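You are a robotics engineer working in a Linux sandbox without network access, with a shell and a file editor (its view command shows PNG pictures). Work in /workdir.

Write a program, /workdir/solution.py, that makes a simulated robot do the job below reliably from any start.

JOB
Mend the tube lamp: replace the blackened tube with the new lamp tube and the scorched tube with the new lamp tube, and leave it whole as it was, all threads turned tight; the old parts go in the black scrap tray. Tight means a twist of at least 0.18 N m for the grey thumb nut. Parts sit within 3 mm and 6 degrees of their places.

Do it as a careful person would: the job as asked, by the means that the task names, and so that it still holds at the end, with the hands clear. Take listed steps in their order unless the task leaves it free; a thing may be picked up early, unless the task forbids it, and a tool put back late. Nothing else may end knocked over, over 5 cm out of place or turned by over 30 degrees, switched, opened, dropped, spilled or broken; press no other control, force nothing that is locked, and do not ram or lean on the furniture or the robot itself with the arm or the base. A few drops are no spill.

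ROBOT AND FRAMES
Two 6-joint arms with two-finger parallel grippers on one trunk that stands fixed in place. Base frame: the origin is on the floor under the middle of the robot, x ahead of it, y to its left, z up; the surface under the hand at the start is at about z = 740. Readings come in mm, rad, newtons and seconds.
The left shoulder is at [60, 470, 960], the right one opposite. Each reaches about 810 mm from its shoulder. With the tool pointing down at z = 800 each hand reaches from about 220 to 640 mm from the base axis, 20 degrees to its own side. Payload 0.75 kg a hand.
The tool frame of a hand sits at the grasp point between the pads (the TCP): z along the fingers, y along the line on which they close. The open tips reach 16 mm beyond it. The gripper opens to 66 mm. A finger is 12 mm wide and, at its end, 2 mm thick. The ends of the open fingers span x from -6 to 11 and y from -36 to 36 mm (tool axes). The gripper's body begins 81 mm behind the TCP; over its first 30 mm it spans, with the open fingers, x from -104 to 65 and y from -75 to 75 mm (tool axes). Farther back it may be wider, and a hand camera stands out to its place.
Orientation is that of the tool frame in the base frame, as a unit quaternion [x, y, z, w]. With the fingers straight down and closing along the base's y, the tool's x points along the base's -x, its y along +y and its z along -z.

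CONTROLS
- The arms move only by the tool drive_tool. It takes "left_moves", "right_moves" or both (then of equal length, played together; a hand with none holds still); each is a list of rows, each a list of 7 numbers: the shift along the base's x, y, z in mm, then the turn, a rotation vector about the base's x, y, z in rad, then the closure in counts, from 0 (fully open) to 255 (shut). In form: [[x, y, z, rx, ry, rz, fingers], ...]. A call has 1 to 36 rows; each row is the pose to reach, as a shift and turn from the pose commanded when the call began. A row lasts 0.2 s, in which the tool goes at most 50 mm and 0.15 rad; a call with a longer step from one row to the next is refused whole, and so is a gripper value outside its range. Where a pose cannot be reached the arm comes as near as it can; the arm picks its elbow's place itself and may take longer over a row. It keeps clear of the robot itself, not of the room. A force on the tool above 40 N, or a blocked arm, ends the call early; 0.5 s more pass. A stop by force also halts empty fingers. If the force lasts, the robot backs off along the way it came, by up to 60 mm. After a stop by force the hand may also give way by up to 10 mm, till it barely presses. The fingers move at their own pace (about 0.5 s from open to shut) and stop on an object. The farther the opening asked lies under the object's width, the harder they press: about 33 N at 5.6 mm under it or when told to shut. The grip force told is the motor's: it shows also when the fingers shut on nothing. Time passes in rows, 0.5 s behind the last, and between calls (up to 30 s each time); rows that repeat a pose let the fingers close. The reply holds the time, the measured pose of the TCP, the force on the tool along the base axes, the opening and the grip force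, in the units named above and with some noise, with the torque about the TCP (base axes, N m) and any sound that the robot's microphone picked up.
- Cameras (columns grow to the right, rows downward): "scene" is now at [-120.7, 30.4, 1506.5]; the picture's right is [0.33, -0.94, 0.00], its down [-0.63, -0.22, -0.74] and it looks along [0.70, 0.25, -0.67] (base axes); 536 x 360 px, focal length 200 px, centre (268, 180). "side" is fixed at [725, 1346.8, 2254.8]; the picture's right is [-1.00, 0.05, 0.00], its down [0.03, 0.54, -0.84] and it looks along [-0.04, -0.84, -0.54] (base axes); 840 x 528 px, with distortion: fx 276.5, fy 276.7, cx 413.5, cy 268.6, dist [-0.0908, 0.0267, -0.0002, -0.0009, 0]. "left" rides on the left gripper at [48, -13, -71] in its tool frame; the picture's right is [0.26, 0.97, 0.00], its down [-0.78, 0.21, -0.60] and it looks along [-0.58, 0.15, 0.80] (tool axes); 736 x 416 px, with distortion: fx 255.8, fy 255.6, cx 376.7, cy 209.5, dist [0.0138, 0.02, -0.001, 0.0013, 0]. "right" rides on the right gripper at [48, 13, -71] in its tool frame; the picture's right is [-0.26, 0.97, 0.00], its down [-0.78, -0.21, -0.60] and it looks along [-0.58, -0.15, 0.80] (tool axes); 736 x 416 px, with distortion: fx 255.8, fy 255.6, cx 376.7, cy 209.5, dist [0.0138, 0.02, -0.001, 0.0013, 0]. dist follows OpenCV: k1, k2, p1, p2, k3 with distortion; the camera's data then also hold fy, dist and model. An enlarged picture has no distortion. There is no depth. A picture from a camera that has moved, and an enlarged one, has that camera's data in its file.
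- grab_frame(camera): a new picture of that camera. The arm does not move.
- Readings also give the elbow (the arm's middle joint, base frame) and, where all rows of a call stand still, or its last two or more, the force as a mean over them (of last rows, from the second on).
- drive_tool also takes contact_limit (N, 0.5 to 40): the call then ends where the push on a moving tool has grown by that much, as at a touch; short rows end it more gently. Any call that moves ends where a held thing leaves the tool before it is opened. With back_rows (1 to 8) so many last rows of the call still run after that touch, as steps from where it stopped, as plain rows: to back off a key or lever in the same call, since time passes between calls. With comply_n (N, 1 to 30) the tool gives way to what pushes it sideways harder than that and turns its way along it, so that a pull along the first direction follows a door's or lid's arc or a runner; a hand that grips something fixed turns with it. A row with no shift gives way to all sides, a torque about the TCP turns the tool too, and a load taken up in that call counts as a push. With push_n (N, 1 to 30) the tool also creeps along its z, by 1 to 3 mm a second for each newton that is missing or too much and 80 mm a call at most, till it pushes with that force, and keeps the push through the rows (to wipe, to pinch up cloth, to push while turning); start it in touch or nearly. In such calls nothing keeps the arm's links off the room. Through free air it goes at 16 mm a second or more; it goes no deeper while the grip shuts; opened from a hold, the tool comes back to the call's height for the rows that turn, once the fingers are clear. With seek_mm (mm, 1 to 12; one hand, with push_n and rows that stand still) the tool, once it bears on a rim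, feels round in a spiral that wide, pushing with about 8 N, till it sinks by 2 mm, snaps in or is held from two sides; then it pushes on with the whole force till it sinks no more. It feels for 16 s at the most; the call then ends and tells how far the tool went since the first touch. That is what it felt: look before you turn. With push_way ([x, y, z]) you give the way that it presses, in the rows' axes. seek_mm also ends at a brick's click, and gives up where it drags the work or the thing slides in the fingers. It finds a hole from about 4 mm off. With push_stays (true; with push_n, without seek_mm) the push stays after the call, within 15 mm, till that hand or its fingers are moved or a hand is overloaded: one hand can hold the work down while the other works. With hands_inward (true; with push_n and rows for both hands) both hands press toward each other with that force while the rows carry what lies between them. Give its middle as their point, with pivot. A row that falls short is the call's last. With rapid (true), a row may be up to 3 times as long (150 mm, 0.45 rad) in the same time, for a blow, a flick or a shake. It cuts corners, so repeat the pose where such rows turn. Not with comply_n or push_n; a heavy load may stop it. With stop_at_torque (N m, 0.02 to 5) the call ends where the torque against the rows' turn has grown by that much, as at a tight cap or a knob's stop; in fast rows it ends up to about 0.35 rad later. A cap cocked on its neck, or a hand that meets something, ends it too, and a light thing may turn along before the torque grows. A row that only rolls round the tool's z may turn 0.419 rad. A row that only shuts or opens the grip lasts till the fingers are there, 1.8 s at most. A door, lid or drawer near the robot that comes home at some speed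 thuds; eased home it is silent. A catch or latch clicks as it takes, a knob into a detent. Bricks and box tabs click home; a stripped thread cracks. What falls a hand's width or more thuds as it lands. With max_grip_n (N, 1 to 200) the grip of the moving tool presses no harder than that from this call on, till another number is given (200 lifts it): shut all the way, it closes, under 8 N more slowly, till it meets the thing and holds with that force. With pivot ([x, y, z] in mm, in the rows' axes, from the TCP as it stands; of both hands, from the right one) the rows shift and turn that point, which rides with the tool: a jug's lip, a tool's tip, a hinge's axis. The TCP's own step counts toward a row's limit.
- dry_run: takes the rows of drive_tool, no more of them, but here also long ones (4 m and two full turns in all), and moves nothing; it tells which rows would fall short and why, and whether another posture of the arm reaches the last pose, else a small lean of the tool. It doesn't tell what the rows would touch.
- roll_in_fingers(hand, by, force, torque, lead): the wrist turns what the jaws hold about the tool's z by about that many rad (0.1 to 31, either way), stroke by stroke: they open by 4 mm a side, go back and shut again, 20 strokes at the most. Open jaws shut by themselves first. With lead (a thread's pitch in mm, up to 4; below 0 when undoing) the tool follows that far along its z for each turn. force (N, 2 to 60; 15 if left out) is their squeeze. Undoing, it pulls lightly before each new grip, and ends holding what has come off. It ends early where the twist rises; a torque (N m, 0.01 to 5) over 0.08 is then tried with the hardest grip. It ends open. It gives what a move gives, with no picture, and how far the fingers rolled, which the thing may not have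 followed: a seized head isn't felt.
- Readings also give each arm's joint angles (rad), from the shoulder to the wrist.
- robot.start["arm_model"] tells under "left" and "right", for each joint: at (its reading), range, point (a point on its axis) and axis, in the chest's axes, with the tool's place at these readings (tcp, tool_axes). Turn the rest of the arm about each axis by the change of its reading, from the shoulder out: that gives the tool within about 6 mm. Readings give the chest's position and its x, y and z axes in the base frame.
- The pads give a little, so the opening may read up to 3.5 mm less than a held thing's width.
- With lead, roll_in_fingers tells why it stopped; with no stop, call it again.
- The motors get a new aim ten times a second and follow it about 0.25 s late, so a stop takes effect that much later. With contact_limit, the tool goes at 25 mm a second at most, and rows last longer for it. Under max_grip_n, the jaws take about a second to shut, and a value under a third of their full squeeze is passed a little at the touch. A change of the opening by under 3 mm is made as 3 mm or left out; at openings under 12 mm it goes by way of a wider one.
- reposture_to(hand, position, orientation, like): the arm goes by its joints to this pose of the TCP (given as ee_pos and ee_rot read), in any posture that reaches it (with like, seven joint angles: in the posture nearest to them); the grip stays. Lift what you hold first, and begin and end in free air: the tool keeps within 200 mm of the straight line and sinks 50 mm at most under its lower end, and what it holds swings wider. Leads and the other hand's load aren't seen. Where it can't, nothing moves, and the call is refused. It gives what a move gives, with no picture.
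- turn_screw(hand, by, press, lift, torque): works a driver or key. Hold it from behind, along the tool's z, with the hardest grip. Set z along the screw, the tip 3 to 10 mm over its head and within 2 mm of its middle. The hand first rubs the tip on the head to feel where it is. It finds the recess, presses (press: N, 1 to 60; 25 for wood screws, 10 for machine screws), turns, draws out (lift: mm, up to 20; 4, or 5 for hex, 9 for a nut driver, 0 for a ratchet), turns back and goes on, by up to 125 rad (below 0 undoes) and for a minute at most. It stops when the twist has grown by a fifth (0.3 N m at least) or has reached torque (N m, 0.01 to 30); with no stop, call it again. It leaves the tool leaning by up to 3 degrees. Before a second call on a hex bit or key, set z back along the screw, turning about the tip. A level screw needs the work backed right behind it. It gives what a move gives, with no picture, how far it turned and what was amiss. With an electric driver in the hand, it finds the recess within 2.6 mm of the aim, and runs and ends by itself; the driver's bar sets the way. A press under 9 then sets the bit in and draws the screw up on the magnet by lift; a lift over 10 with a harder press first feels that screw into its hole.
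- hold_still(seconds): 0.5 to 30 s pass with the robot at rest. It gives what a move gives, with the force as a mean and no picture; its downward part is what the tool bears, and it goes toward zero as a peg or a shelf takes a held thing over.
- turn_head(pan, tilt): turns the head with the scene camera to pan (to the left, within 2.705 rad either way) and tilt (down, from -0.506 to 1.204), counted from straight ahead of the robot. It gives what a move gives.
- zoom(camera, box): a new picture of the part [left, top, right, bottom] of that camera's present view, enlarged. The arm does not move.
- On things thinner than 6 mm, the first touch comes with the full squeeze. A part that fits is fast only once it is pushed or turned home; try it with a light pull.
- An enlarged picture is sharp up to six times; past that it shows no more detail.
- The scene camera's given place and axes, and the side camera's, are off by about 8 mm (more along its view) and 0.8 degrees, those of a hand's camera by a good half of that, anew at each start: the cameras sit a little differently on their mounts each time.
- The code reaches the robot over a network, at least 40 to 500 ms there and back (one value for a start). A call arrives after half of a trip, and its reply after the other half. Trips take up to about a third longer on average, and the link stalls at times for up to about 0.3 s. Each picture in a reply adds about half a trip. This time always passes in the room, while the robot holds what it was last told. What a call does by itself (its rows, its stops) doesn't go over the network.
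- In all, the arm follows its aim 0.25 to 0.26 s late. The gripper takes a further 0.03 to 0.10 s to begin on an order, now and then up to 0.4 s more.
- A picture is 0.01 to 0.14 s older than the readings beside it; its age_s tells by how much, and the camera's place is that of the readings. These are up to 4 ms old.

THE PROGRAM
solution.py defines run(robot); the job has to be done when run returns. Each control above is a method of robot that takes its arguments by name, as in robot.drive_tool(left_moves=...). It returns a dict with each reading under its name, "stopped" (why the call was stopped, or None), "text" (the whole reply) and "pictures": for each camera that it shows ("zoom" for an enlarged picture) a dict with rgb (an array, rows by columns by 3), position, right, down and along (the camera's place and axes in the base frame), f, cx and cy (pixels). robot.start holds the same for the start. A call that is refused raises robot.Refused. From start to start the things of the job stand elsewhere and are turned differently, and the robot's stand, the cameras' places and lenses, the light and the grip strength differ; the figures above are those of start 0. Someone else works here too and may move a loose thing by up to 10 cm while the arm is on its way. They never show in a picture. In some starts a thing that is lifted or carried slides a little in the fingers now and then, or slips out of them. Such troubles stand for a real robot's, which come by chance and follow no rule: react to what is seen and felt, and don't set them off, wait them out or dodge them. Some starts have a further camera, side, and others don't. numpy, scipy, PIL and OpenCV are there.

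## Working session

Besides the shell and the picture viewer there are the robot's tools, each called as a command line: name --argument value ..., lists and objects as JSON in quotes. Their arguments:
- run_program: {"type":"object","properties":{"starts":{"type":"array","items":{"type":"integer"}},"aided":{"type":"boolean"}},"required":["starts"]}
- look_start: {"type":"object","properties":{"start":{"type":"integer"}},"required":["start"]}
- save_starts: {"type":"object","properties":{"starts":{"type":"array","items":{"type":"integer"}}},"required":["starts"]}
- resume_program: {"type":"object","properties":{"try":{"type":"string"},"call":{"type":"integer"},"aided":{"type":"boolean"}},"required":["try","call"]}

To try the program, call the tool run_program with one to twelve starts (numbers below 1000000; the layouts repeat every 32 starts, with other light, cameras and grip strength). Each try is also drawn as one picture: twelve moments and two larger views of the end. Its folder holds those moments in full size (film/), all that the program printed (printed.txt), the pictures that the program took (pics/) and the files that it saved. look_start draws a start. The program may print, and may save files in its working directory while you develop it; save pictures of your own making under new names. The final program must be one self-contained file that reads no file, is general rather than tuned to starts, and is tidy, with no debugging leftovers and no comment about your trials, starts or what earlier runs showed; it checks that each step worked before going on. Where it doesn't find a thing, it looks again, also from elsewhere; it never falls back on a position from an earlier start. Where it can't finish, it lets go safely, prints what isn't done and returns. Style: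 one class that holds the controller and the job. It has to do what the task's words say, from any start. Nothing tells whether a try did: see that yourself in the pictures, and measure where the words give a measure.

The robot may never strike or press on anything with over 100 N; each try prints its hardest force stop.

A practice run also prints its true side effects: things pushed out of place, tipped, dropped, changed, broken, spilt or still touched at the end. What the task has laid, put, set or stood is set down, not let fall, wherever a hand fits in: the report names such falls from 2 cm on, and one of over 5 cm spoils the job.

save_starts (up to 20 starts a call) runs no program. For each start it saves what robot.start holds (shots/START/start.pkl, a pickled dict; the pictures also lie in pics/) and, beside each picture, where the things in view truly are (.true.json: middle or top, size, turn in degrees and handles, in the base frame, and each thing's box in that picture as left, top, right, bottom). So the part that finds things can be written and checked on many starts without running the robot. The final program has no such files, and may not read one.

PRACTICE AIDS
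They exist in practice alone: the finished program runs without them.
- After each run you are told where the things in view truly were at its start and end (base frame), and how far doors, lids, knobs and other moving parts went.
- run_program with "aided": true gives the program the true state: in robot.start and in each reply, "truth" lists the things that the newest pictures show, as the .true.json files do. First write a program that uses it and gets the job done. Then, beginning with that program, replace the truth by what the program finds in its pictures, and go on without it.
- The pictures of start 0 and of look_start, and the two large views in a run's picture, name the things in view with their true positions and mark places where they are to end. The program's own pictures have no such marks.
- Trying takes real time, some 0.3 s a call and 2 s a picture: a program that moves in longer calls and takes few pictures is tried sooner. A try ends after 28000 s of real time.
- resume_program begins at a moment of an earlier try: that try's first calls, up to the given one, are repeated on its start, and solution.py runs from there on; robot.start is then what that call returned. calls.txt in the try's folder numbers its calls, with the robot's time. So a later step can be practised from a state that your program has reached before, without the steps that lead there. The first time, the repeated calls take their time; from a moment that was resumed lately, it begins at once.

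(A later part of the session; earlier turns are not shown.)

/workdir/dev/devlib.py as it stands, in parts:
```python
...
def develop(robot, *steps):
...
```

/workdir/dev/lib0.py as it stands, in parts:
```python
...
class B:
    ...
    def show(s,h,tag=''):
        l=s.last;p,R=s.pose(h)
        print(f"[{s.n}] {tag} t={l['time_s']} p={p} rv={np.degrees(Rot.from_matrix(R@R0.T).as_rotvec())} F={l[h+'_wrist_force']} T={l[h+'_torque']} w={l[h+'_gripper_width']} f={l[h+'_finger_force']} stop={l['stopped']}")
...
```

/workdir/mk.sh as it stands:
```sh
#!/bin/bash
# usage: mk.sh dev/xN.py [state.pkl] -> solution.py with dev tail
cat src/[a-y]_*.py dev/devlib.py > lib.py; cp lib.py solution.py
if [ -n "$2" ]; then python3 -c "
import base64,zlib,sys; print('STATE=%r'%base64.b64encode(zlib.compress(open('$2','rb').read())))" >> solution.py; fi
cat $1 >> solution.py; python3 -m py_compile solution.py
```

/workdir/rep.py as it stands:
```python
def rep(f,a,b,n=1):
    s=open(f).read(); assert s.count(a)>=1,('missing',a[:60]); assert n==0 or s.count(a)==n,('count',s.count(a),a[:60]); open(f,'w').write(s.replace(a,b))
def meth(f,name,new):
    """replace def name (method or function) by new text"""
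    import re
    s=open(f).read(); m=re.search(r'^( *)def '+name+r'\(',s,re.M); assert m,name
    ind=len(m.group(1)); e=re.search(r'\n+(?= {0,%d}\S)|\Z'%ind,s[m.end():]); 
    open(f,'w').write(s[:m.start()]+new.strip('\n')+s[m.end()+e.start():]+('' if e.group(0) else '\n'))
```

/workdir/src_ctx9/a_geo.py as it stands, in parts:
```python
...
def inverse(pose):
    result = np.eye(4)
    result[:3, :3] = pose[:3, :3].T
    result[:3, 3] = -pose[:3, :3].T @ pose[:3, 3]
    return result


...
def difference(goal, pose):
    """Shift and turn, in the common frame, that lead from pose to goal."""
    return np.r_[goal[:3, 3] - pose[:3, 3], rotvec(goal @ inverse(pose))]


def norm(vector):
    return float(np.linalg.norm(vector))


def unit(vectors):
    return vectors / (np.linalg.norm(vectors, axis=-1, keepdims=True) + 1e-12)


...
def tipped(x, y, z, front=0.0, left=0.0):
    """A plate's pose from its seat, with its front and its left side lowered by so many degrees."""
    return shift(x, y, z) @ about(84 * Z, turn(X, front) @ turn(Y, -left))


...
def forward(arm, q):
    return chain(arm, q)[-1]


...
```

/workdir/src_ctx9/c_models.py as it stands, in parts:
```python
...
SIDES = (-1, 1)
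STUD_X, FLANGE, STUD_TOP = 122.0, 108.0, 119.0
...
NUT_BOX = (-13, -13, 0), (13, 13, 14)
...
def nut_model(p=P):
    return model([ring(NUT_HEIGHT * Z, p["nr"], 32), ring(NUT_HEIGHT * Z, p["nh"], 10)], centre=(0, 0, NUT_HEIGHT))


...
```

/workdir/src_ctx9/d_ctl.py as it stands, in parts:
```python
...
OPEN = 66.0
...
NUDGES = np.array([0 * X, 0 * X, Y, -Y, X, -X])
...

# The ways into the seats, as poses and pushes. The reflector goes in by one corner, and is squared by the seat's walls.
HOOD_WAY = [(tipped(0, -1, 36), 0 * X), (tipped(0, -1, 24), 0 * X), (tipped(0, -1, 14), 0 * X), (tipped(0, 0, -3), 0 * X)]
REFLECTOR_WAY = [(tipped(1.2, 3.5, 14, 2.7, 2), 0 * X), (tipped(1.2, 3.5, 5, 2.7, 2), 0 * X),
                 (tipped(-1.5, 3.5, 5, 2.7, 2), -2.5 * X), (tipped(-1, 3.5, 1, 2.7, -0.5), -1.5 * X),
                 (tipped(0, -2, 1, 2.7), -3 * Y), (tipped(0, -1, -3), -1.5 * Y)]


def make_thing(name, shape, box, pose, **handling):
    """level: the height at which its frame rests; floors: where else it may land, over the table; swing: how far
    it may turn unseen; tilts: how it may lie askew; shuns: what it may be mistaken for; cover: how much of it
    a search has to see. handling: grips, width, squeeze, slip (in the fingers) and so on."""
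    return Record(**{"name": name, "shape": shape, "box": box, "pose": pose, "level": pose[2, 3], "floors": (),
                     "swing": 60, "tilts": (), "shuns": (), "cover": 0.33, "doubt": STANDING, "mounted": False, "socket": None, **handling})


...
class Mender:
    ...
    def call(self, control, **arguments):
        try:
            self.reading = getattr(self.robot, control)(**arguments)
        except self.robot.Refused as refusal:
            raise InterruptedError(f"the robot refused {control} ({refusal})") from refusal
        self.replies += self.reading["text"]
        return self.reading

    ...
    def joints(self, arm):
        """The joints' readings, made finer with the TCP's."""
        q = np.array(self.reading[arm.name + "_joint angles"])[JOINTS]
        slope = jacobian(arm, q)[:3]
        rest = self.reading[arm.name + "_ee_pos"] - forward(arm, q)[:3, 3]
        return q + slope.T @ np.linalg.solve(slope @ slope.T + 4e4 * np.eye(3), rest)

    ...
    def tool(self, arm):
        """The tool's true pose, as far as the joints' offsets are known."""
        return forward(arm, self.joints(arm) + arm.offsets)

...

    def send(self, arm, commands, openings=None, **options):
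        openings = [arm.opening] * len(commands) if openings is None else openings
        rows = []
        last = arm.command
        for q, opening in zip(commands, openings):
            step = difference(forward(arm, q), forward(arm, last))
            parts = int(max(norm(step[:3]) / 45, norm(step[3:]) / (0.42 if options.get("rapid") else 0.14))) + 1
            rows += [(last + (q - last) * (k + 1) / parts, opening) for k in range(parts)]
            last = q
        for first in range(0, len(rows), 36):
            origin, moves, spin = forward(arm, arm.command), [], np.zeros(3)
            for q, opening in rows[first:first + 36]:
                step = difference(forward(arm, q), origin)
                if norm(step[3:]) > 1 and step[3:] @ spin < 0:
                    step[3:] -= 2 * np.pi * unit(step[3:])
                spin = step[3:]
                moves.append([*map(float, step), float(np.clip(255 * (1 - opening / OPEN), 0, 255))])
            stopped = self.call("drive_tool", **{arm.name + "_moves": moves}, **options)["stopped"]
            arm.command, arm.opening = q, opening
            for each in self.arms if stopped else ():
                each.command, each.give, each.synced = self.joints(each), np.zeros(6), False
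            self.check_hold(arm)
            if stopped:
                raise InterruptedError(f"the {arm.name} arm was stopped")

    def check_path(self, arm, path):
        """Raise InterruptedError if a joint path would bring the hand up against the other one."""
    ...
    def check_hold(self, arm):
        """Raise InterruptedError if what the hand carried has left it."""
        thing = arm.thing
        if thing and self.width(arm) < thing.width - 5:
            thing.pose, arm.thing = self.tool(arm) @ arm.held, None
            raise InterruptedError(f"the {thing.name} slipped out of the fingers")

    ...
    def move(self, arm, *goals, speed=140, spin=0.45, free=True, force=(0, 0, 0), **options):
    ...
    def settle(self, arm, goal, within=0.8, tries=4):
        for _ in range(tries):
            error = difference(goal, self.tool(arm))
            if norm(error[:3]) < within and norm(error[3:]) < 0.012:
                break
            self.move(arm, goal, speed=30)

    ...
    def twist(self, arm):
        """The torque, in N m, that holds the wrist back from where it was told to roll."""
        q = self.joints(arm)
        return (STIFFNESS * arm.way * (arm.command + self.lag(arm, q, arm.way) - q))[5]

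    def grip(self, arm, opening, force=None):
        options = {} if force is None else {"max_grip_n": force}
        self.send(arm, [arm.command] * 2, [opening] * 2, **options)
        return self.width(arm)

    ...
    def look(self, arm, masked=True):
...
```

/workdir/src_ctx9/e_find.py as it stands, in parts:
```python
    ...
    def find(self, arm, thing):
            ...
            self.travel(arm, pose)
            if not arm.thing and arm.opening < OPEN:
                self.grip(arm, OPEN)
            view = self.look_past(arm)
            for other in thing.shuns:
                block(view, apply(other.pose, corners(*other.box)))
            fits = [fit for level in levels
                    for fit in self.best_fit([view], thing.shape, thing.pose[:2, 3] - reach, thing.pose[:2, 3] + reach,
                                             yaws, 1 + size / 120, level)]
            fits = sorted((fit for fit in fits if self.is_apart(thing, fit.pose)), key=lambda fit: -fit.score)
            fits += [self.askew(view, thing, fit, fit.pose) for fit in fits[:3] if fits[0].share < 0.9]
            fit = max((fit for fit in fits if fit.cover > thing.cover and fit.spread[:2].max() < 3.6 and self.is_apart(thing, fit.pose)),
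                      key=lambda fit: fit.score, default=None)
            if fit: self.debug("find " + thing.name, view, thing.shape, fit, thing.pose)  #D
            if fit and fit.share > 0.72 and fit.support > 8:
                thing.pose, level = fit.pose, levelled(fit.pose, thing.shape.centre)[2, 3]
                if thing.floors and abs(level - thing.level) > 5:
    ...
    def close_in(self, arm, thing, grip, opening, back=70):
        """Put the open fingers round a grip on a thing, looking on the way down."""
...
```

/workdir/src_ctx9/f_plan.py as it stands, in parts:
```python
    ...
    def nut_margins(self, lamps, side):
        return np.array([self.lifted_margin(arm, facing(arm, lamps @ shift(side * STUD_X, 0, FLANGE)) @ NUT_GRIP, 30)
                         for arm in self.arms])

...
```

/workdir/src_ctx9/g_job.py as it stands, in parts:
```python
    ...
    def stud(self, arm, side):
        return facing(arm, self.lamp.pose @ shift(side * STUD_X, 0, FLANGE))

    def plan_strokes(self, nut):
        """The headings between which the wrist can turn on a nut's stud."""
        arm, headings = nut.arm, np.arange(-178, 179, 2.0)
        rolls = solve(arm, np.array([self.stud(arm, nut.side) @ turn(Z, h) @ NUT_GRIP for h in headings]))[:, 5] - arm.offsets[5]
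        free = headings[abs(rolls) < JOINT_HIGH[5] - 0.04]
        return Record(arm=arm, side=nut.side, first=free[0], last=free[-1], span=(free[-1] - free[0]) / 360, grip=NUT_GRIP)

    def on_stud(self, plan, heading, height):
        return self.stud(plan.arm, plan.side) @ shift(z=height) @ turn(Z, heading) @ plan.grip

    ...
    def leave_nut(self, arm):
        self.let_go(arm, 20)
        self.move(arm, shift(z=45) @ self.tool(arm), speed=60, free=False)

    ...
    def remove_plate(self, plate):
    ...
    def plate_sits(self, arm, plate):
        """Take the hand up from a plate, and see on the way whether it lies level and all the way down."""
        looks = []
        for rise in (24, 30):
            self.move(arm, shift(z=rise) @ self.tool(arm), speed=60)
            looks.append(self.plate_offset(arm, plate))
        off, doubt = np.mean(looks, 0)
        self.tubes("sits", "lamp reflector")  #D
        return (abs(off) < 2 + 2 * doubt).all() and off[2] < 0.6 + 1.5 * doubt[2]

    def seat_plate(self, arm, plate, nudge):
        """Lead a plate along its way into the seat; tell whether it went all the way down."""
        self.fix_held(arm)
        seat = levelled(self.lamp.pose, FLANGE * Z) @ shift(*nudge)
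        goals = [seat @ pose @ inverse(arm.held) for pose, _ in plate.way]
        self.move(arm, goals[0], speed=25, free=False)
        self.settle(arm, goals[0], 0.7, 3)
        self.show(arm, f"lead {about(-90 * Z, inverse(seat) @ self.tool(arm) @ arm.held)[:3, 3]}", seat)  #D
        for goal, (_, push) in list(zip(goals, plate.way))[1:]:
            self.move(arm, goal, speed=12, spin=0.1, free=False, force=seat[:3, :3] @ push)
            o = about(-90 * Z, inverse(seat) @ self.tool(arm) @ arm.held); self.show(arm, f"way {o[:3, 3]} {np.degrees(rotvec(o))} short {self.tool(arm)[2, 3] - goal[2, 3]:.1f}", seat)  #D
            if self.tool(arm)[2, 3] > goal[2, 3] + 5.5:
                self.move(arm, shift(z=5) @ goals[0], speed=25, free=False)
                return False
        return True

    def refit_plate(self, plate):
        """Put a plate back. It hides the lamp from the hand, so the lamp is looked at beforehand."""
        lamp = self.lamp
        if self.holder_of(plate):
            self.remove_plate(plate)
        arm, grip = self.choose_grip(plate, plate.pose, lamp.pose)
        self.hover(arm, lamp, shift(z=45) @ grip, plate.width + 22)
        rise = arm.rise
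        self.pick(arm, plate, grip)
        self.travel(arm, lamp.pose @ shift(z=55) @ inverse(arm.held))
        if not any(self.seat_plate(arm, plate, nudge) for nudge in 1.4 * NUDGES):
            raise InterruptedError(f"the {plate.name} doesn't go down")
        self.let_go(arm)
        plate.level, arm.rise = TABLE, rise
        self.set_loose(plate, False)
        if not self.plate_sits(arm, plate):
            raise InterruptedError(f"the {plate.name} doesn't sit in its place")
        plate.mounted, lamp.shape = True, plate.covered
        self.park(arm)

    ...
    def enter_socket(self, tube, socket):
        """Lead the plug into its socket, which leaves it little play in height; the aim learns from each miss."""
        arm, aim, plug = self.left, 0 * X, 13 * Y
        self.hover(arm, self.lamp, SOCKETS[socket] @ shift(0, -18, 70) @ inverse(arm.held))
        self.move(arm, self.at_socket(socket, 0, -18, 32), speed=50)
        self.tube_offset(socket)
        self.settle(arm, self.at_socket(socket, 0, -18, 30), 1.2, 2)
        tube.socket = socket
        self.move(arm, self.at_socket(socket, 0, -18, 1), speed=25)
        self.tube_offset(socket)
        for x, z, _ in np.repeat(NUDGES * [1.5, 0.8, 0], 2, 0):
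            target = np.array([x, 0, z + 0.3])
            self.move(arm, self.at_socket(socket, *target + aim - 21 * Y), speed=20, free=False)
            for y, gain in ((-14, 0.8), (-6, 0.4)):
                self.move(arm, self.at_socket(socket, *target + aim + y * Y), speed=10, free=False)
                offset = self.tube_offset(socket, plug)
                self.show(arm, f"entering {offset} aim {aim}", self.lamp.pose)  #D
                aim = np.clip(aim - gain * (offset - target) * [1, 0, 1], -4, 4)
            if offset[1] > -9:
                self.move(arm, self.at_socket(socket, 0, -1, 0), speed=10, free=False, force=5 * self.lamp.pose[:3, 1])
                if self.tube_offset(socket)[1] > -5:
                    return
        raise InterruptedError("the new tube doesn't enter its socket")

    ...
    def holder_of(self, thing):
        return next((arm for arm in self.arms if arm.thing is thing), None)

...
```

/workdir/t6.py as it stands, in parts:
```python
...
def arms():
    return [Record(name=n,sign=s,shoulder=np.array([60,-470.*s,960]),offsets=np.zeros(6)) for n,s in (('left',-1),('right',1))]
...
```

```bash
cd /workdir; for d in runs/038_start*; do echo $d "stud tries" $(grep -c "on stud" $d/out.txt) "started" $(grep -c "started" $d/out.txt) "entering" $(grep -c "entering" $d/out.txt) "push" $(grep -oE "push [0-9]+" $d/out.txt | cut -d' ' -f2 | tr '\n' ' ') "| tight:" $(grep "tighten" $d/out.txt | awk '{if ($6>=0.28) print $4, $6, $8}' | tr '\n' ';') $(grep -B1 -A0 "tighten" $d/out.txt | grep -oE "twist 0.[23][0-9] idle.*Tz=[-0-9.]+" | sed -E 's/.*Tz=//' | tr '\n' ' ') "rounds" $(grep "tighten 8.6" $d/out.txt | wc -l); done; grep -h "pulled: gap" runs/038_start{66,70,120}/out.txt | sed -E 's/.*gap ([-0-9.]+) short ([-0-9.]+) share ([0-9.]+).*/\1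,\2/' | tr '\n' ' '; grep -h "seated?" runs/038_start*/out.txt | cut -c1-80
```

```text
runs/038_start120 stud tries 11 started 3 entering 4 push 0 0 4 | tight: 6.6 0.33 0.00;6.1 0.29 0.05; 0.39 0.17 0.25 0.29 0.34 0.27 0.21 0.31 0.26 0.28 rounds 2
runs/038_start132 stud tries 6 started 2 entering 4 push 0 4 0 4 7 | tight: 0.2 0.30 0.03;-3.3 0.28 0.02;-5.3 0.29 0.02; 0.26 0.26 0.26 0.32 0.27 0.31 0.29 0.23 0.27 0.27 0.34 0.31 0.35 0.3 0.34 0.29 rounds 2
runs/038_start137 stud tries 8 started 2 entering 6 push 0 4 0 4 7 | tight: -5.9 0.30 0.02;6.6 0.28 0.02; 0.26 0.24 0.3 0.28 0.22 0.17 0.22 0.27 0.27 0.27 0.28 0.26 0.26 0.26 0.25 0.28 0.22 rounds 2
runs/038_start139 stud tries 11 started 3 entering 8 push 0 4 0 4 7 | tight: 1.1 0.29 0.01;5.1 0.31 0.04; 0.21 0.23 0.22 0.22 0.28 0.29 0.33 0.31 0.29 0.22 0.23 0.28 0.28 0.25 0.21 0.32 rounds 2
runs/038_start157 stud tries 4 started 2 entering 6 push 0 4 7 0 4 7 | tight: 6.6 0.29 0.00;7.6 0.30 0.03; 0.25 0.3 0.31 0.27 0.26 0.36 rounds 2
runs/038_start66 stud tries 6 started 2 entering 6 push 0 4 0 4 | tight: 6.6 0.30 0.00;-1.9 0.30 0.02; 0.26 0.28 0.26 0.26 0.23 0.26 0.22 0.26 0.24 0.25 0.28 0.27 0.31 0.31 0.31 0.26 rounds 2
runs/038_start70 stud tries 4 started 2 entering 8 push 0 4 0 4 | tight: -6.7 0.30 0.03;6.6 0.30 0.00; 0.19 0.23 0.27 0.25 0.2 0.18 0.22 0.27 0.27 0.37 0.3 0.29 0.28 0.22 0.32 rounds 2
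runs/038_start82 stud tries 3 started 2 entering 4 push 0 4 0 4 | tight: 6.1 0.28 0.00;7.1 0.29 0.00; 0.23 0.24 0.26 0.26 0.28 0.28 0.27 0.32 0.32 rounds 2
runs/038_start84 stud tries 2 started 2 entering 6 push 0 0 4 | tight: -6.1 0.33 0.05;7.1 0.31 0.02; 0.21 0.26 0.24 0.29 0.31 0.28 0.3 0.27 0.33 0.37 0.26 0.33 0.36 rounds 3
runs/038_start87 stud tries 0 started 0 entering 4 push 0 4 7 0 4 7 | tight: rounds 0
runs/038_start93 stud tries 9 started 2 entering 6 push 0 0 4 7 | tight: 5.1 0.30 0.01;7.6 0.30 0.00; 0.24 0.26 0.31 0.28 0.33 0.26 0.29 0.18 0.29 rounds 2
runs/038_start99 stud tries 0 started 0 entering 28 push 0 4 0 4 | tight: rounds 0
0.5,6.2 -0.1,6.5 7.8,-0.0 1.1,5.5 0.0,8.7 7.9,0.7 0.5,4.5 0.9,6.6 -0.4,7.3 -0.9,7.2 7.9,0.2 0.4,6.6 -0.0,3.8 9.4,-0.9 1.2,7.3 1.2,2.7 -1.0,7.3 0.4,6.7 7.0,0.9 0.0,4.0 -0.4,5.9 7.0,0.5 5.6,1.6 -1.7,5.5 -1.3,6.7    seated? [ 0.  -0.7  0.4] [-0.8 -0.  -0.1] 49
   seated? [-0.  -0.2 -0.1] [-1.1 -0.   0.2] 49
   seated? [ 0.2 -0.1  0.2] [-1.  -0.2 -0.3] 49
   seated? [ 0.2 -0.4  0.1] [-0.8 -0.2 -0.1] 47
   seated? [-0.1  0.  -0. ] [-1.2  0.   0.1] 44
   seated? [-0.1 -0.1 -0.1] [-1.2  0.1  0.3] 44
   seated? [ 0.2 -0.   0.2] [-0.9 -0.2 -0.3] 41
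   seated? [0.2 2.3 0.6] [-0.8 -0.3 -0.3] 41
   seated? [0.  0.3 0. ] [-1.1  0.  -0.2] 40
   seated? [-0.  -0.3  0.2] [-0.8 -0.   0.1] 42
   seated? [0.2 0.1 0.2] [-1.  -0.1 -0.4] 47
   seated? [ 0.2 -0.2  0.1] [-0.9 -0.1 -0.1] 43
   seated? [-0.   0.1  0.1] [-1.  -0.1  0. ] 45
   seated? [-0.  -0.3  0.1] [-0.9  0.   0.2] 46
   seated? [-0.  -0.   0.1] [-0.9 -0.1 -0.1] 41
   seated? [-0.  -0.1 -0.1] [-1.2 -0.   0.1] 40
   seated? [0.3 0.2 0.1] [-1.1  0.1 -0.2] 45
   seated? [ 0.2 -0.2  0.1] [-0.9  0.1 -0.1] 45
   seated? [-0.   0.4  0. ] [-1.4 -0.   0.1] 45
   seated? [-0.  -0.  -0.1] [-1.3 -0.   0.2] 42
   seated? [0.1 0.  0.1] [-1.4  0.2 -0.2] 42
   seated? [ 0.1 -0.3  0.2] [-1.2  0.1  0. ] 43
   seated? [ 0.1 -0.1  0.3] [-0.8 -0.1 -0.3] 46
   seated? [ 0.2 -0.6  0.2] [-0.7 -0.2 -0.4] 37
```

```bash
cd /workdir; for s in 132 137 84 70 66; do echo $s; grep tighten runs/038_start$s/out.txt | sed -E 's/.* ([lr]) tighten ([-0-9.]+) twist ([-0-9.]+).*Tz=([-0-9.]+) w=([0-9.]+) f=([0-9.]+)/\1\2:\3/' | tr '\n' ' '; echo; grep tighten runs/038_start$s/out.txt | tail -1; done; grep -E "entering|push " runs/038_start99/out.txt | cut -c1-140
```

```text
132
l8.6:0.17 l8.1:0.18 l7.6:0.13 l7.1:0.14 l6.6:0.08 l5.2:0.15 l4.7:0.12 l4.2:0.14 l3.7:0.17 l3.2:0.21 l2.7:0.22 l2.2:0.26 l1.7:0.25 l1.2:0.27 l0.7:0.26 l0.2:0.30 r8.6:0.14 r8.1:0.14 r7.6:0.16 r7.1:0.14 r6.6:0.03 r5.2:0.11 r4.7:0.14 r4.2:0.14 r3.7:0.09 r3.2:0.10 r2.7:0.09 r2.2:0.11 r1.7:0.10 r1.2:0.11 r0.7:0.16 r0.2:0.13 r-0.3:0.11 r-0.8:0.16 r-1.3:0.22 r-1.8:0.23 r-2.3:0.20 r-2.8:0.24 r-3.3:0.28 r-3.8:0.20 r-4.3:0.22 r-4.8:0.26 r-5.3:0.29 
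[776] r tighten -5.3 twist 0.29 idle 0.02 t=1861 p=[ 1.4  1.7 18.8] F=[ 6.7 10.7 -1.1] Tz=0.29 w=24.4 f=32.7
137
l8.6:0.14 l8.1:0.18 l7.6:0.22 l7.1:0.25 l6.6:0.23 l6.1:0.22 l5.6:0.19 l5.1:0.19 l4.6:0.16 l4.1:0.19 l3.6:0.15 l3.1:0.17 l2.6:0.17 l2.1:0.15 l1.6:0.18 l1.1:0.14 l0.6:0.12 l0.1:0.14 l-0.4:0.14 l-0.9:0.15 l-1.4:0.17 l-1.9:0.20 l-2.4:0.22 l-2.9:0.23 l-3.4:0.21 l-3.9:0.16 l-4.4:0.20 l-4.9:0.25 l-5.4:0.26 l-5.9:0.30 r8.6:0.20 r8.1:0.23 r7.6:0.27 r7.1:0.24 r6.6:0.28 
[804] r tighten 6.6 twist 0.28 idle 0.02 t=1635 p=[ 0.7  0.2 19.1] F=[ 9.7 13.4  0.3] Tz=0.22 w=24.3 f=32.8
84
l8.6:0.00 l7.2:0.07 l5.8:-0.00 l4.4:0.05 l3.0:-0.03 l1.6:0.06 l0.2:0.00 l-1.2:0.08 l-2.6:0.06 l-4.0:-0.05 l-5.4:0.08 l-5.9:0.10 l-6.4:-0.00 l-7.8:0.05 l-9.2:0.07 l-10.6:0.03 l-12.0:0.05 l-13.4:0.05 l-14.8:0.03 l-16.2:0.08 l-16.7:0.01 l-18.1:0.04 l-19.5:0.03 l-20.9:0.01 l-22.3:0.15 l-22.8:0.03 l-24.2:0.07 l-25.6:0.03 l8.6:0.14 l8.1:0.20 l7.6:0.17 l7.1:0.15 l6.6:0.18 l6.1:0.16 l5.6:0.16 l5.1:0.05 l3.7:0.19 l3.2:0.08 l2.7:0.11 l2.2:0.07 l0.8:0.19 l0.3:0.17 l-0.2:0.06 l-1.6:0.20 l-2.1:0.17 l-2.6:0.23 l-3.1:0.24 l-3.6:0.25 l-4.1:0.25 l-4.6:0.26 l-5.1:0.22 l-5.6:0.26 l-6.1:0.33 l8.6:0.16 l8.1:0.22 l7.6:0.26 l7.1:0.31 
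[809] l tighten 7.1 twist 0.31 idle 0.02 t=1573 p=[ 0.8 -0.8 19.1] F=[ 3.3 -7.7  0. ] Tz=0.36 w=24.8 f=33.1
70
l8.6:0.14 l8.1:0.20 l7.6:0.24 l7.1:0.14 l6.6:0.16 l6.1:0.22 l5.6:0.23 l5.1:0.12 l4.6:0.14 l4.1:0.19 l3.6:0.14 l3.1:0.18 l2.6:0.21 l2.1:0.16 l1.6:0.18 l1.1:0.20 l0.6:0.15 l0.1:0.17 l-0.4:0.03 l-1.8:0.08 l-3.2:0.19 l-3.7:0.17 l-4.2:0.19 l-4.7:0.22 l-5.2:0.22 l-5.7:0.25 l-6.2:0.25 l-6.7:0.30 r8.6:0.19 r8.1:0.23 r7.6:0.20 r7.1:0.25 r6.6:0.30 
[799] r tighten 6.6 twist 0.30 idle 0.00 t=1756 p=[ 1.8  3.  19.6] F=[ -2.6  -0.3 -10.9] Tz=0.32 w=24.5 f=32.9
66
l8.6:0.18 l8.1:0.24 l7.6:0.25 l7.1:0.27 l6.6:0.30 l8.6:0.10 l8.1:0.15 l7.6:0.13 l7.1:0.10 l6.6:0.13 l6.1:0.16 l5.6:0.18 l5.1:0.13 l4.6:0.17 l4.1:0.21 l3.6:0.24 l3.1:0.21 l2.6:0.21 l2.1:0.25 l1.6:0.26 l1.1:0.17 l0.6:0.22 l0.1:0.22 l-0.4:0.24 l-0.9:0.25 l-1.4:0.25 l-1.9:0.30 
[788] l tighten -1.9 twist 0.30 idle 0.02 t=1626 p=[ 2.1 -0.5 19.5] F=[  6.  -12.2  -0.8] Tz=0.26 w=24.4 f=32.3
[335] l entering [  0.2 -16.4   1.9] aim [0. 0. 0.] t=684 p=[-75.1  57.6  79.2] F=[-7.2  6.9  0.4] Tz=-0.07 w=30.7 f=32.6
[338] l entering [  0.7 -10.   -0.6] aim [-0.2  0.  -1.3] t=687 p=[-74.3  64.8  77.8] F=[-14.   13.7   7.3] Tz=-0.08 w=30.7 f=32.5
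[342] l entering [ -0.6 -14.6  -1. ] aim [-0.4  0.  -0.9] t=692 p=[-75.7  60.2  77.4] F=[-7.   6.5  1.3] Tz=-0.06 w=30.7 f=32.9
[345] l entering [ 0.4 -9.9 -0.2] aim [0.  0.  0.1] t=695 p=[-74.7  65.1  78.3] F=[-10.7   9.1   6.3] Tz=0.02 w=30.7 f=33.3
[349] l entering [ -2.1 -14.2  -0.1] aim [-0.1  0.   0.3] t=699 p=[-77.2  60.8  78. ] F=[-4.6  5.   0.7] Tz=0.02 w=30.7 f=33.1
[352] l entering [ 1.2 -6.6  0.5] aim [1.5 0.  0.7] t=702 p=[-73.9  68.5  78.7] F=[-6.   7.5  0.6] Tz=-0.04 w=30.7 f=33.1
[358] l push 0 [-0.1 -1.2  0.4] t=707 p=[-75.3  73.9  78.5] F=[-13.2   8.8   3.4] Tz=-0.07 w=30.7 f=33.3
[362] l push 4 [ 0.1 -0.7  0.9] t=711 p=[-75.1  74.8  78.7] F=[-9.3  4.2  4.2] Tz=-0.02 w=30.7 f=33.1
[469] l entering [ -0.8 -14.9   0.5] aim [0. 0. 0.] t=922 p=[24.2 59.3 76.8] F=[-6.1  9.2  0.4] Tz=-0.06 w=31.4 f=32.7
[472] l entering [ 0.2 -9.6 -0.2] aim [ 0.6  0.  -0.2] t=925 p=[25.3 64.4 76.1] F=[-12.1  18.    4.8] Tz=-0.04 w=31.4 f=31.8
[476] l entering [  0.1 -13.7  -0.4] aim [0.6 0.  0. ] t=929 p=[25.2 60.3 75.8] F=[-6.2  9.1  0.8] Tz=-0.06 w=31.4 f=31.8
[479] l entering [-0.  -9.4 -0.1] aim [0.4 0.  0.6] t=932 p=[25.3 64.5 76.2] F=[-12.3  16.5   4.2] Tz=0.03 w=31.4 f=31.8
[483] l entering [  0.2 -15.2   0.8] aim [0.4 0.  0.7] t=937 p=[25.  59.5 76.8] F=[-6.9  9.9  0.1] Tz=-0.04 w=31.4 f=31.7
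[486] l entering [ -0.6 -10.2   0.2] aim [0.3 0.  0.3] t=940 p=[24.7 64.5 76.2] F=[-15.5  20.6   7.7] Tz=-0.05 w=31.4 f=31.9
[490] l entering [ -0.3 -13.1  -0.1] aim [0.6 0.  0.4] t=944 p=[24.6 61.1 76.1] F=[-5.8  9.9  0.4] Tz=-0.08 w=31.4 f=31.4
[493] l entering [ 0.8 -9.8  0.1] aim [0.8 0.  0.7] t=947 p=[25.8 64.6 76.2] F=[-10.   14.7   1.8] Tz=-0.03 w=31.0 f=31.6
[497] l entering [ -0.4 -14.8   1.1] aim [0.4 0.  0.8] t=951 p=[24.5 60.  77.2] F=[-6.2  9.5  0.5] Tz=-0.05 w=31.0 f=31.2
[500] l entering [-0.2 -9.8  0.1] aim [0.8 0.  0.7] t=954 p=[24.9 64.8 76.2] F=[-11.6  15.3   4.6] Tz=0.0 w=31.0 f=31.4
[504] l entering [  0.5 -14.9   1.9] aim [0.8 0.  1.1] t=959 p=[25.6 60.2 77.9] F=[-6.7 10.5  0.8] Tz=-0.11 w=31.0 f=31.5
[507] l entering [ 0.9 -9.8  0.1] aim [0.4 0.  0.5] t=962 p=[26.1 64.8 76.3] F=[-13.7  17.8   4.7] Tz=-0.01 w=31.0 f=31.1
[511] l entering [ -1.4 -13.8  -0.4] aim [0.  0.  0.9] t=966 p=[23.4 60.7 75.5] F=[-5.9  9.1  1.2] Tz=0.0 w=31.0 f=31.5
[514] l entering [ 0.4 -9.7 -0. ] aim [1.2 0.  0.8] t=969 p=[25.5 64.9 76.1] F=[-13.3  17.    5.6] Tz=0.02 w=31.0 f=31.2
[518] l entering [  0.4 -14.1  -0.5] aim [1.  0.  0.6] t=974 p=[25.2 60.5 75.5] F=[-5.1  9.1  0.3] Tz=-0.04 w=31.0 f=30.8
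[521] l entering [ 0.1 -9.6 -0.1] aim [0.7 0.  0.7] t=977 p=[25.1 65.1 76.1] F=[-12.7  17.9   5.7] Tz=0.03 w=31.0 f=30.6
[525] l entering [  1.3 -14.3   0.5] aim [0.7 0.  0.5] t=982 p=[26.2 60.2 76.6] F=[-5.9  9.4  0.5] Tz=-0.05 w=31.0 f=30.5
[528] l entering [ 1.5 -9.4 -0.2] aim [0.8 0.  0.3] t=985 p=[26.6 65.2 76.1] F=[-13.9  18.3   4.9] Tz=0.05 w=31.0 f=31.2
[532] l entering [  1.7 -13.8   0.5] aim [0.8 0.  0.5] t=989 p=[26.6 60.7 76.7] F=[-5.4  9.6  1.2] Tz=-0.07 w=31.0 f=31.3
[535] l entering [ 2.2 -6.8 -0.3] aim [0.6 0.  0.4] t=992 p=[27.  67.4 76. ] F=[-7.7 10.8 -0.1] Tz=-0.06 w=31.0 f=31.1
[542] l entering [ -1.1 -14.3   0.8] aim [0.4 0.  0.6] t=999 p=[23.8 60.4 77.1] F=[-6.   9.4  0.1] Tz=-0.06 w=31.0 f=30.7
[545] l entering [-1.4 -5.9  0. ] aim [0.  0.  0.2] t=1002 p=[23.5 68.3 75.9] F=[-7.3  9.7  1.2] Tz=-0.03 w=31.0 f=30.8
[551] l push 0 [-0.1 -1.2  0.1] t=1007 p=[24.7 73.6 76. ] F=[-13.7  10.4   4.8] Tz=0.1 w=31.0 f=30.8
[555] l push 4 [ 0.  -0.4  0.4] t=1011 p=[24.8 74.7 76.3] F=[-9.6  3.7  3.5] Tz=-0.08 w=31.0 f=30.4
```

```bash
cd /workdir; cat rep.py; cat > e.py <<'E'
from rep import *
g,d,e='src/g_job.py','src/d_ctl.py','src/e_find.py'
rep(d,'''# The ways into the seats, as poses and pushes. The reflector goes in by one corner, and is squared by the seat's walls.
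HOOD_WAY = [(tipped(0, -1, 36), 0 * X), (tipped(0, -1, 24), 0 * X), (tipped(0, -1, 14), 0 * X), (tipped(0, 0, -3), 0 * X)]
REFLECTOR_WAY = [(tipped(1.2, 3.5, 14, 2.7, 2), 0 * X), (tipped(1.2, 3.5, 5, 2.7, 2), 0 * X),
                 (tipped(-1.5, 3.5, 5, 2.7, 2), -2.5 * X), (tipped(-1, 3.5, 1, 2.7, -0.5), -1.5 * X),
                 (tipped(0, -2, 1, 2.7), -3 * Y), (tipped(0, -1, -3), -1.5 * Y)]
''','''# The ways into the seats: poses, each with a push and with how far above it the plate may come to a halt.
# The reflector goes in by one corner, and is squared by the seat's walls.
HOOD_WAY = [(tipped(0, -0.5, 36), 0 * X, 0), (tipped(0, -0.5, 24), 0 * X, 5), (tipped(0, -0.5, 14), 0 * X, 5),
            (tipped(0, 0, -3), 0 * X, 5.5)]
REFLECTOR_WAY = [(tipped(1.2, 1.2, 14, 2.7, 2), 0 * X, 0), (tipped(1.2, 1.2, 5, 2.7, 2), 0 * X, 2.7),
                 (tipped(-1.5, 1.2, 5, 2.7, 2), -2.5 * X, 2.7), (tipped(-1, 1.2, 1, 2.7, -0.5), -1.5 * X, 5.5),
                 (tipped(0, -2, 1, 2.7), -3 * Y, 5.5), (tipped(0, -1, -3), -1.5 * Y, 5.5)]
''')
meth(d,'settle','''    def settle(self, arm, goal, within):
        """Move till the hand rests at a goal. The joints stick and slip, so each further try is content with less."""
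        for slack in 1 + 0.6 * np.arange(6):
            error = difference(goal, self.tool(arm)) / slack
            if norm(error[:3]) < within and norm(error[3:]) < 0.012:
                break
            self.move(arm, goal, speed=30)
''')
meth(d,'send','''    def send(self, arm, commands, openings=None, **options):
        """Play joint commands and openings as rows, in as many calls as that takes."""
        rows, last, swing = [], arm.command, 0.42 if options.get("rapid") else 0.14
        for q, opening in zip(commands, openings or [arm.opening] * len(commands)):
            step = difference(forward(arm, q), forward(arm, last))
            parts = int(max(norm(step[:3]) / 45, norm(step[3:]) / swing)) + 1
            rows += [(last + (q - last) * (k + 1) / parts, opening) for k in range(parts)]
            last = q
        while rows:
            origin, moves, spin = forward(arm, arm.command), [], np.zeros(3)
            for q, opening in rows[:36]:
                step = difference(forward(arm, q), origin)
                if norm(step[3:]) > 1 and step[3:] @ spin < 0:
                    step[3:] -= 2 * np.pi * unit(step[3:])
                if moves and norm(step[3:] - spin) > 1.06 * swing:
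                    break
                spin = step[3:]
                moves.append([*map(float, step), float(np.clip(255 * (1 - opening / OPEN), 0, 255))])
            stopped = self.call("drive_tool", **{arm.name + "_moves": moves}, **options)["stopped"]
            (arm.command, arm.opening), rows = rows[len(moves) - 1], rows[len(moves):]
            for each in self.arms if stopped else ():
                each.command, each.give, each.synced = self.joints(each), np.zeros(6), False
            self.check_hold(arm)
            if stopped:
                raise InterruptedError(f"the {arm.name} arm was stopped")
''')
import re
for f in (g,e):
    s=open(f).read()
    s=re.sub(r'(self\.settle\(.*, \d\.\d), \d\)',r'\1)',s)
    open(f,'w').write(s)
rep(g,'''        for rise in (24, 30):
''','''        for rise in (24, 22, 22):
''')
rep(g,'np.mean(looks, 0)','np.median(looks, 0)')
rep(g,'for pose, _ in plate.way]','for pose, _, _ in plate.way]')
rep(g,'for goal, (_, push) in','for goal, (_, push, slack) in')
rep(g,'goal[2, 3] + 5.5:','goal[2, 3] + slack:')
rep(g,'''        if self.holder_of(plate):
            self.remove_plate(plate)
''','''        if self.holder_of(plate) or norm((plate.pose - lamp.pose)[:2, 3]) < 130:
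            self.remove_plate(plate)
''')
rep(g,'np.repeat(NUDGES * [1.5, 0.8, 0], 2, 0)','np.tile(NUDGES * [1.5, 0.8, 0], (2, 1))')
rep(e,'''                                             yaws, 1 + size / 120, level)]''','''                                             yaws, 1 + size / 120, level, (10, 10, 3, 2, 2, 4))]''')
E
python3 e.py; grep -n "settle(" src/*.py | cut -c1-150
cat > dev/x60.py <<'E'
def probe(m):
    m.nuts = [make_thing("nut", nut_model(), NUT_BOX, m.lamp.pose, width=24.4, squeeze=25, slip=(2, 1, 2, 1, 1, 0.1),
                                floors=(0, FLANGE + 3), swing=0, side=side, height=0.0, mounted=True) for side in SIDES]
    for nut in m.nuts:
        nut.arm = m.arms[int((np.minimum(m.nut_margins(m.lamp.pose, nut.side), 0.2) + [0.01, 0]).argmax())]
    nut = m.nuts[0]
    plan = m.plan_strokes(nut); arm, lamp = plan.arm, m.lamp
    m.close_in(arm, lamp, inverse(lamp.pose) @ m.on_stud(plan, 15, 0.5), 44)
    def tell(tag):
        m.look(arm)
        T = [t for t in m.truth if 'nut' in t['name']]
        T.sort(key=lambda t: norm(np.array(t['centre']) - m.tool(arm)[:3, 3]))
        m.show(arm, f"{tag} twist {m.twist(arm):.2f} yaw {np.degrees(difference(m.tool(arm), m.on_stud(plan, 0, 0))[5]):.1f} nut {T and T[0]['yaw']}", m.stud(arm, nut.side))
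        return T
    print(tell('open'))
    m.grip(arm, 0, 200)
    for h in np.arange(16, 50, 2.0):
        m.move(arm, m.on_stud(plan, h, 0.5), free=False); tell(f'undo {h}')
    for h in np.arange(47, -50, -2.0):
        m.move(arm, m.on_stud(plan, h, 0.5), free=False); tell(f'do {h}')
    m.leave_nut(arm)
    print(tell('end'))
def run(robot):
    develop(robot, 'survey', 'map_table', 'arrange_bench', probe)
E
./mk.sh dev/x60.py; grep -h "done up" runs/038_start{137,132,70,84}/out.txt | awk '$7>0.1' | cut -c1-130
```

```text
def rep(f,a,b,n=1):
    s=open(f).read(); assert s.count(a)>=1,('missing',a[:60]); assert n==0 or s.count(a)==n,('count',s.count(a),a[:60]); open(f,'w').write(s.replace(a,b))
def meth(f,name,new):
    """replace def name (method or function) by new text"""
    import re
    s=open(f).read(); m=re.search(r'^( *)def '+name+r'\(',s,re.M); assert m,name
    ind=len(m.group(1)); e=re.search(r'\n+(?= {0,%d}\S)|\Z'%ind,s[m.end():]); 
    open(f,'w').write(s[:m.start()]+new.strip('\n')+s[m.end()+e.start():]+('' if e.group(0) else '\n'))
src/d_ctl.py:197:    def settle(self, arm, goal, within):
src/e_find.py:188:        self.settle(arm, thing.pose @ grip, 1.0)
src/g_job.py:72:        self.settle(arm, shift(z=8) @ lamp.pose @ grip, 1.2)
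src/g_job.py:127:            self.settle(arm, self.on_stud(plan, plan.first, nut.height), 1.2)
src/g_job.py:161:            self.settle(arm, shift(*nudge) @ self.on_stud(plan, plan.last, top + 3), 0.5)
src/g_job.py:209:            self.settle(arm, self.on_stud(plan, plan.last, nut.height), 1.2)
src/g_job.py:295:        self.settle(arm, goals[0], 0.7)
src/g_job.py:365:        self.settle(arm, self.at_socket(socket, 0, -18, 0), 1.5)
src/g_job.py:404:        self.settle(taker, tube.pose @ GLASS_GRIP, 1.2)
src/g_job.py:478:        self.settle(arm, self.at_socket(socket, 0, -18, 30), 1.2)
[784] r done up -0.07 twist 0.22 t=1598 p=[-2.1 -2.  20.2] F=[ 1.6  2.6 -3.1] Tz=0.22 w=25.0 f=9.5
[614] l done up -0.93 twist 0.12 t=1513 p=[-1.5 -0.2 19.6] F=[ 7.8 -6.1 -1.9] Tz=0.11 w=25.4 f=10.8
[734] r done up -0.07 twist 0.14 t=1785 p=[-1.7 -0.5 19.3] F=[ 7.4  8.5 -0.2] Tz=0.13 w=25.4 f=11.6
[659] l done up -0.07 twist 0.15 t=1473 p=[-1.2 -0.2 19.3] F=[ 5.7 -5.8 -0.6] Tz=0.19 w=25.4 f=11.9
[781] r done up -0.07 twist 0.23 t=1720 p=[-1.9 -0.5 19.3] F=[5.5 5.4 0.4] Tz=0.17 w=24.8 f=9.6
[605] l done up 2.72 twist 0.11 t=1204 p=[-0.7 -0.1 21.7] F=[ 9.6 -5.  -3.7] Tz=0.07 w=25.1 f=9.7
[674] l done up -0.07 twist 0.20 t=1325 p=[-1.7 -0.4 19. ] F=[ 3.  -2.4  0.3] Tz=0.19 w=25.5 f=10.9
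```

run_program --starts '[137,132,70]' --aided true

```text
start 137: the program ran to its end; ended at 324 s after 231 calls; force stops 0; side effects: none; picture: runs/039_start137/film.png
truly, at the start (base frame, mm): tube lamp middle [520.0, 271.0, 799.0], turned -104.0 degrees; lamp hood middle [488.0, 279.0, 851.0], turned -104.0 degrees; lamp tube middle [476.0, 584.0, 762.0], turned -104.0 degrees; lamp tube middle [462.0, 528.0, 762.0], turned -104.0 degrees; grey thumb nut middle [518.0, 397.0, 855.0], turned -104.0 degrees; grey thumb nut middle [458.0, 161.0, 855.0], turned -104.0 degrees; black scrap tray top [575.0, -228.0, 744.0], turned -64.0 degrees; black scrap tray middle [575.0, -228.0, 755.0], turned -64.0 degrees; blue tube tray middle [472.0, 555.0, 752.0], turned -104.0 degrees
truly, at the end (base frame, mm): tube lamp middle [443.0, 116.0, 799.0], turned -101.0 degrees; lamp hood middle [411.0, 122.0, 851.0], turned -101.0 degrees; lamp tube middle [476.0, 584.0, 762.0], turned -104.0 degrees; lamp tube middle [462.0, 528.0, 762.0], turned -104.0 degrees; grey thumb nut middle [434.0, 242.0, 855.0], turned -114.0 degrees; grey thumb nut middle [388.0, 2.0, 855.0], turned -101.0 degrees; black scrap tray top [575.0, -228.0, 744.0], turned -64.0 degrees; blue tube tray middle [472.0, 555.0, 752.0], turned -104.0 degrees; tube lamp leaflet middle [836.0, 142.0, 873.0], turned -85.0 degrees

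start 132: the program ran to its end; ended at 395 s after 231 calls; force stops 0; side effects: none; picture: runs/039_start132/film.png
truly, at the start (base frame, mm): tube lamp middle [420.0, 34.0, 799.0], turned -89.0 degrees; lamp hood middle [387.0, 34.0, 851.0], turned -89.0 degrees; lamp tube middle [443.0, 624.0, 762.0], turned -122.0 degrees; lamp tube middle [412.0, 575.0, 762.0], turned -122.0 degrees; grey thumb nut middle [384.0, 156.0, 855.0], turned -89.0 degrees; grey thumb nut middle [389.0, -88.0, 855.0], turned -89.0 degrees; black scrap tray top [484.0, -189.0, 744.0], turned -91.0 degrees; black scrap tray middle [484.0, -189.0, 755.0], turned -91.0 degrees
truly, at the end (base frame, mm): tube lamp middle [467.0, 89.0, 799.0], turned -114.0 degrees; lamp hood middle [437.0, 102.0, 851.0], turned -114.0 degrees; lamp tube middle [443.0, 624.0, 762.0], turned -122.0 degrees; lamp tube middle [412.0, 575.0, 762.0], turned -122.0 degrees; grey thumb nut middle [486.0, 214.0, 855.0], turned -125.0 degrees; grey thumb nut middle [388.0, -9.0, 855.0], turned -114.0 degrees; black scrap tray top [484.0, -189.0, 744.0], turned -91.0 degrees; tube lamp leaflet middle [825.0, 112.0, 873.0], turned -76.0 degrees; blue tube tray middle [430.0, 598.0, 752.0], turned -122.0 degrees; black scrap tray middle [484.0, -189.0, 755.0], turned -91.0 degrees

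start 70: the program ran to its end; ended at 343 s after 230 calls; force stops 0; side effects: none; picture: runs/039_start70/film.png
truly, at the start (base frame, mm): tube lamp middle [410.0, 55.0, 799.0], turned -92.0 degrees; lamp hood middle [378.0, 56.0, 851.0], turned -92.0 degrees; lamp tube middle [425.0, 581.0, 762.0], turned -95.0 degrees; lamp tube middle [419.0, 523.0, 762.0], turned -95.0 degrees; grey thumb nut middle [381.0, 178.0, 855.0], turned -92.0 degrees; grey thumb nut middle [374.0, -66.0, 855.0], turned -92.0 degrees; black scrap tray top [454.0, -285.0, 744.0], turned -119.0 degrees; black scrap tray middle [454.0, -285.0, 755.0], turned -119.0 degrees
truly, at the end (base frame, mm): tube lamp middle [424.0, 63.0, 799.0], turned -105.0 degrees; lamp hood middle [392.0, 72.0, 851.0], turned -105.0 degrees; lamp tube middle [425.0, 581.0, 762.0], turned -95.0 degrees; lamp tube middle [419.0, 523.0, 762.0], turned -95.0 degrees; grey thumb nut middle [423.0, 190.0, 855.0], turned -116.0 degrees; grey thumb nut middle [361.0, -46.0, 855.0], turned -105.0 degrees; black scrap tray top [454.0, -285.0, 744.0], turned -119.0 degrees; tube lamp leaflet middle [788.0, 173.0, 873.0], turned -80.0 degrees; blue tube tray middle [426.0, 551.0, 752.0], turned -95.0 degrees; black scrap tray middle [454.0, -285.0, 755.0], turned -119.0 degrees
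```

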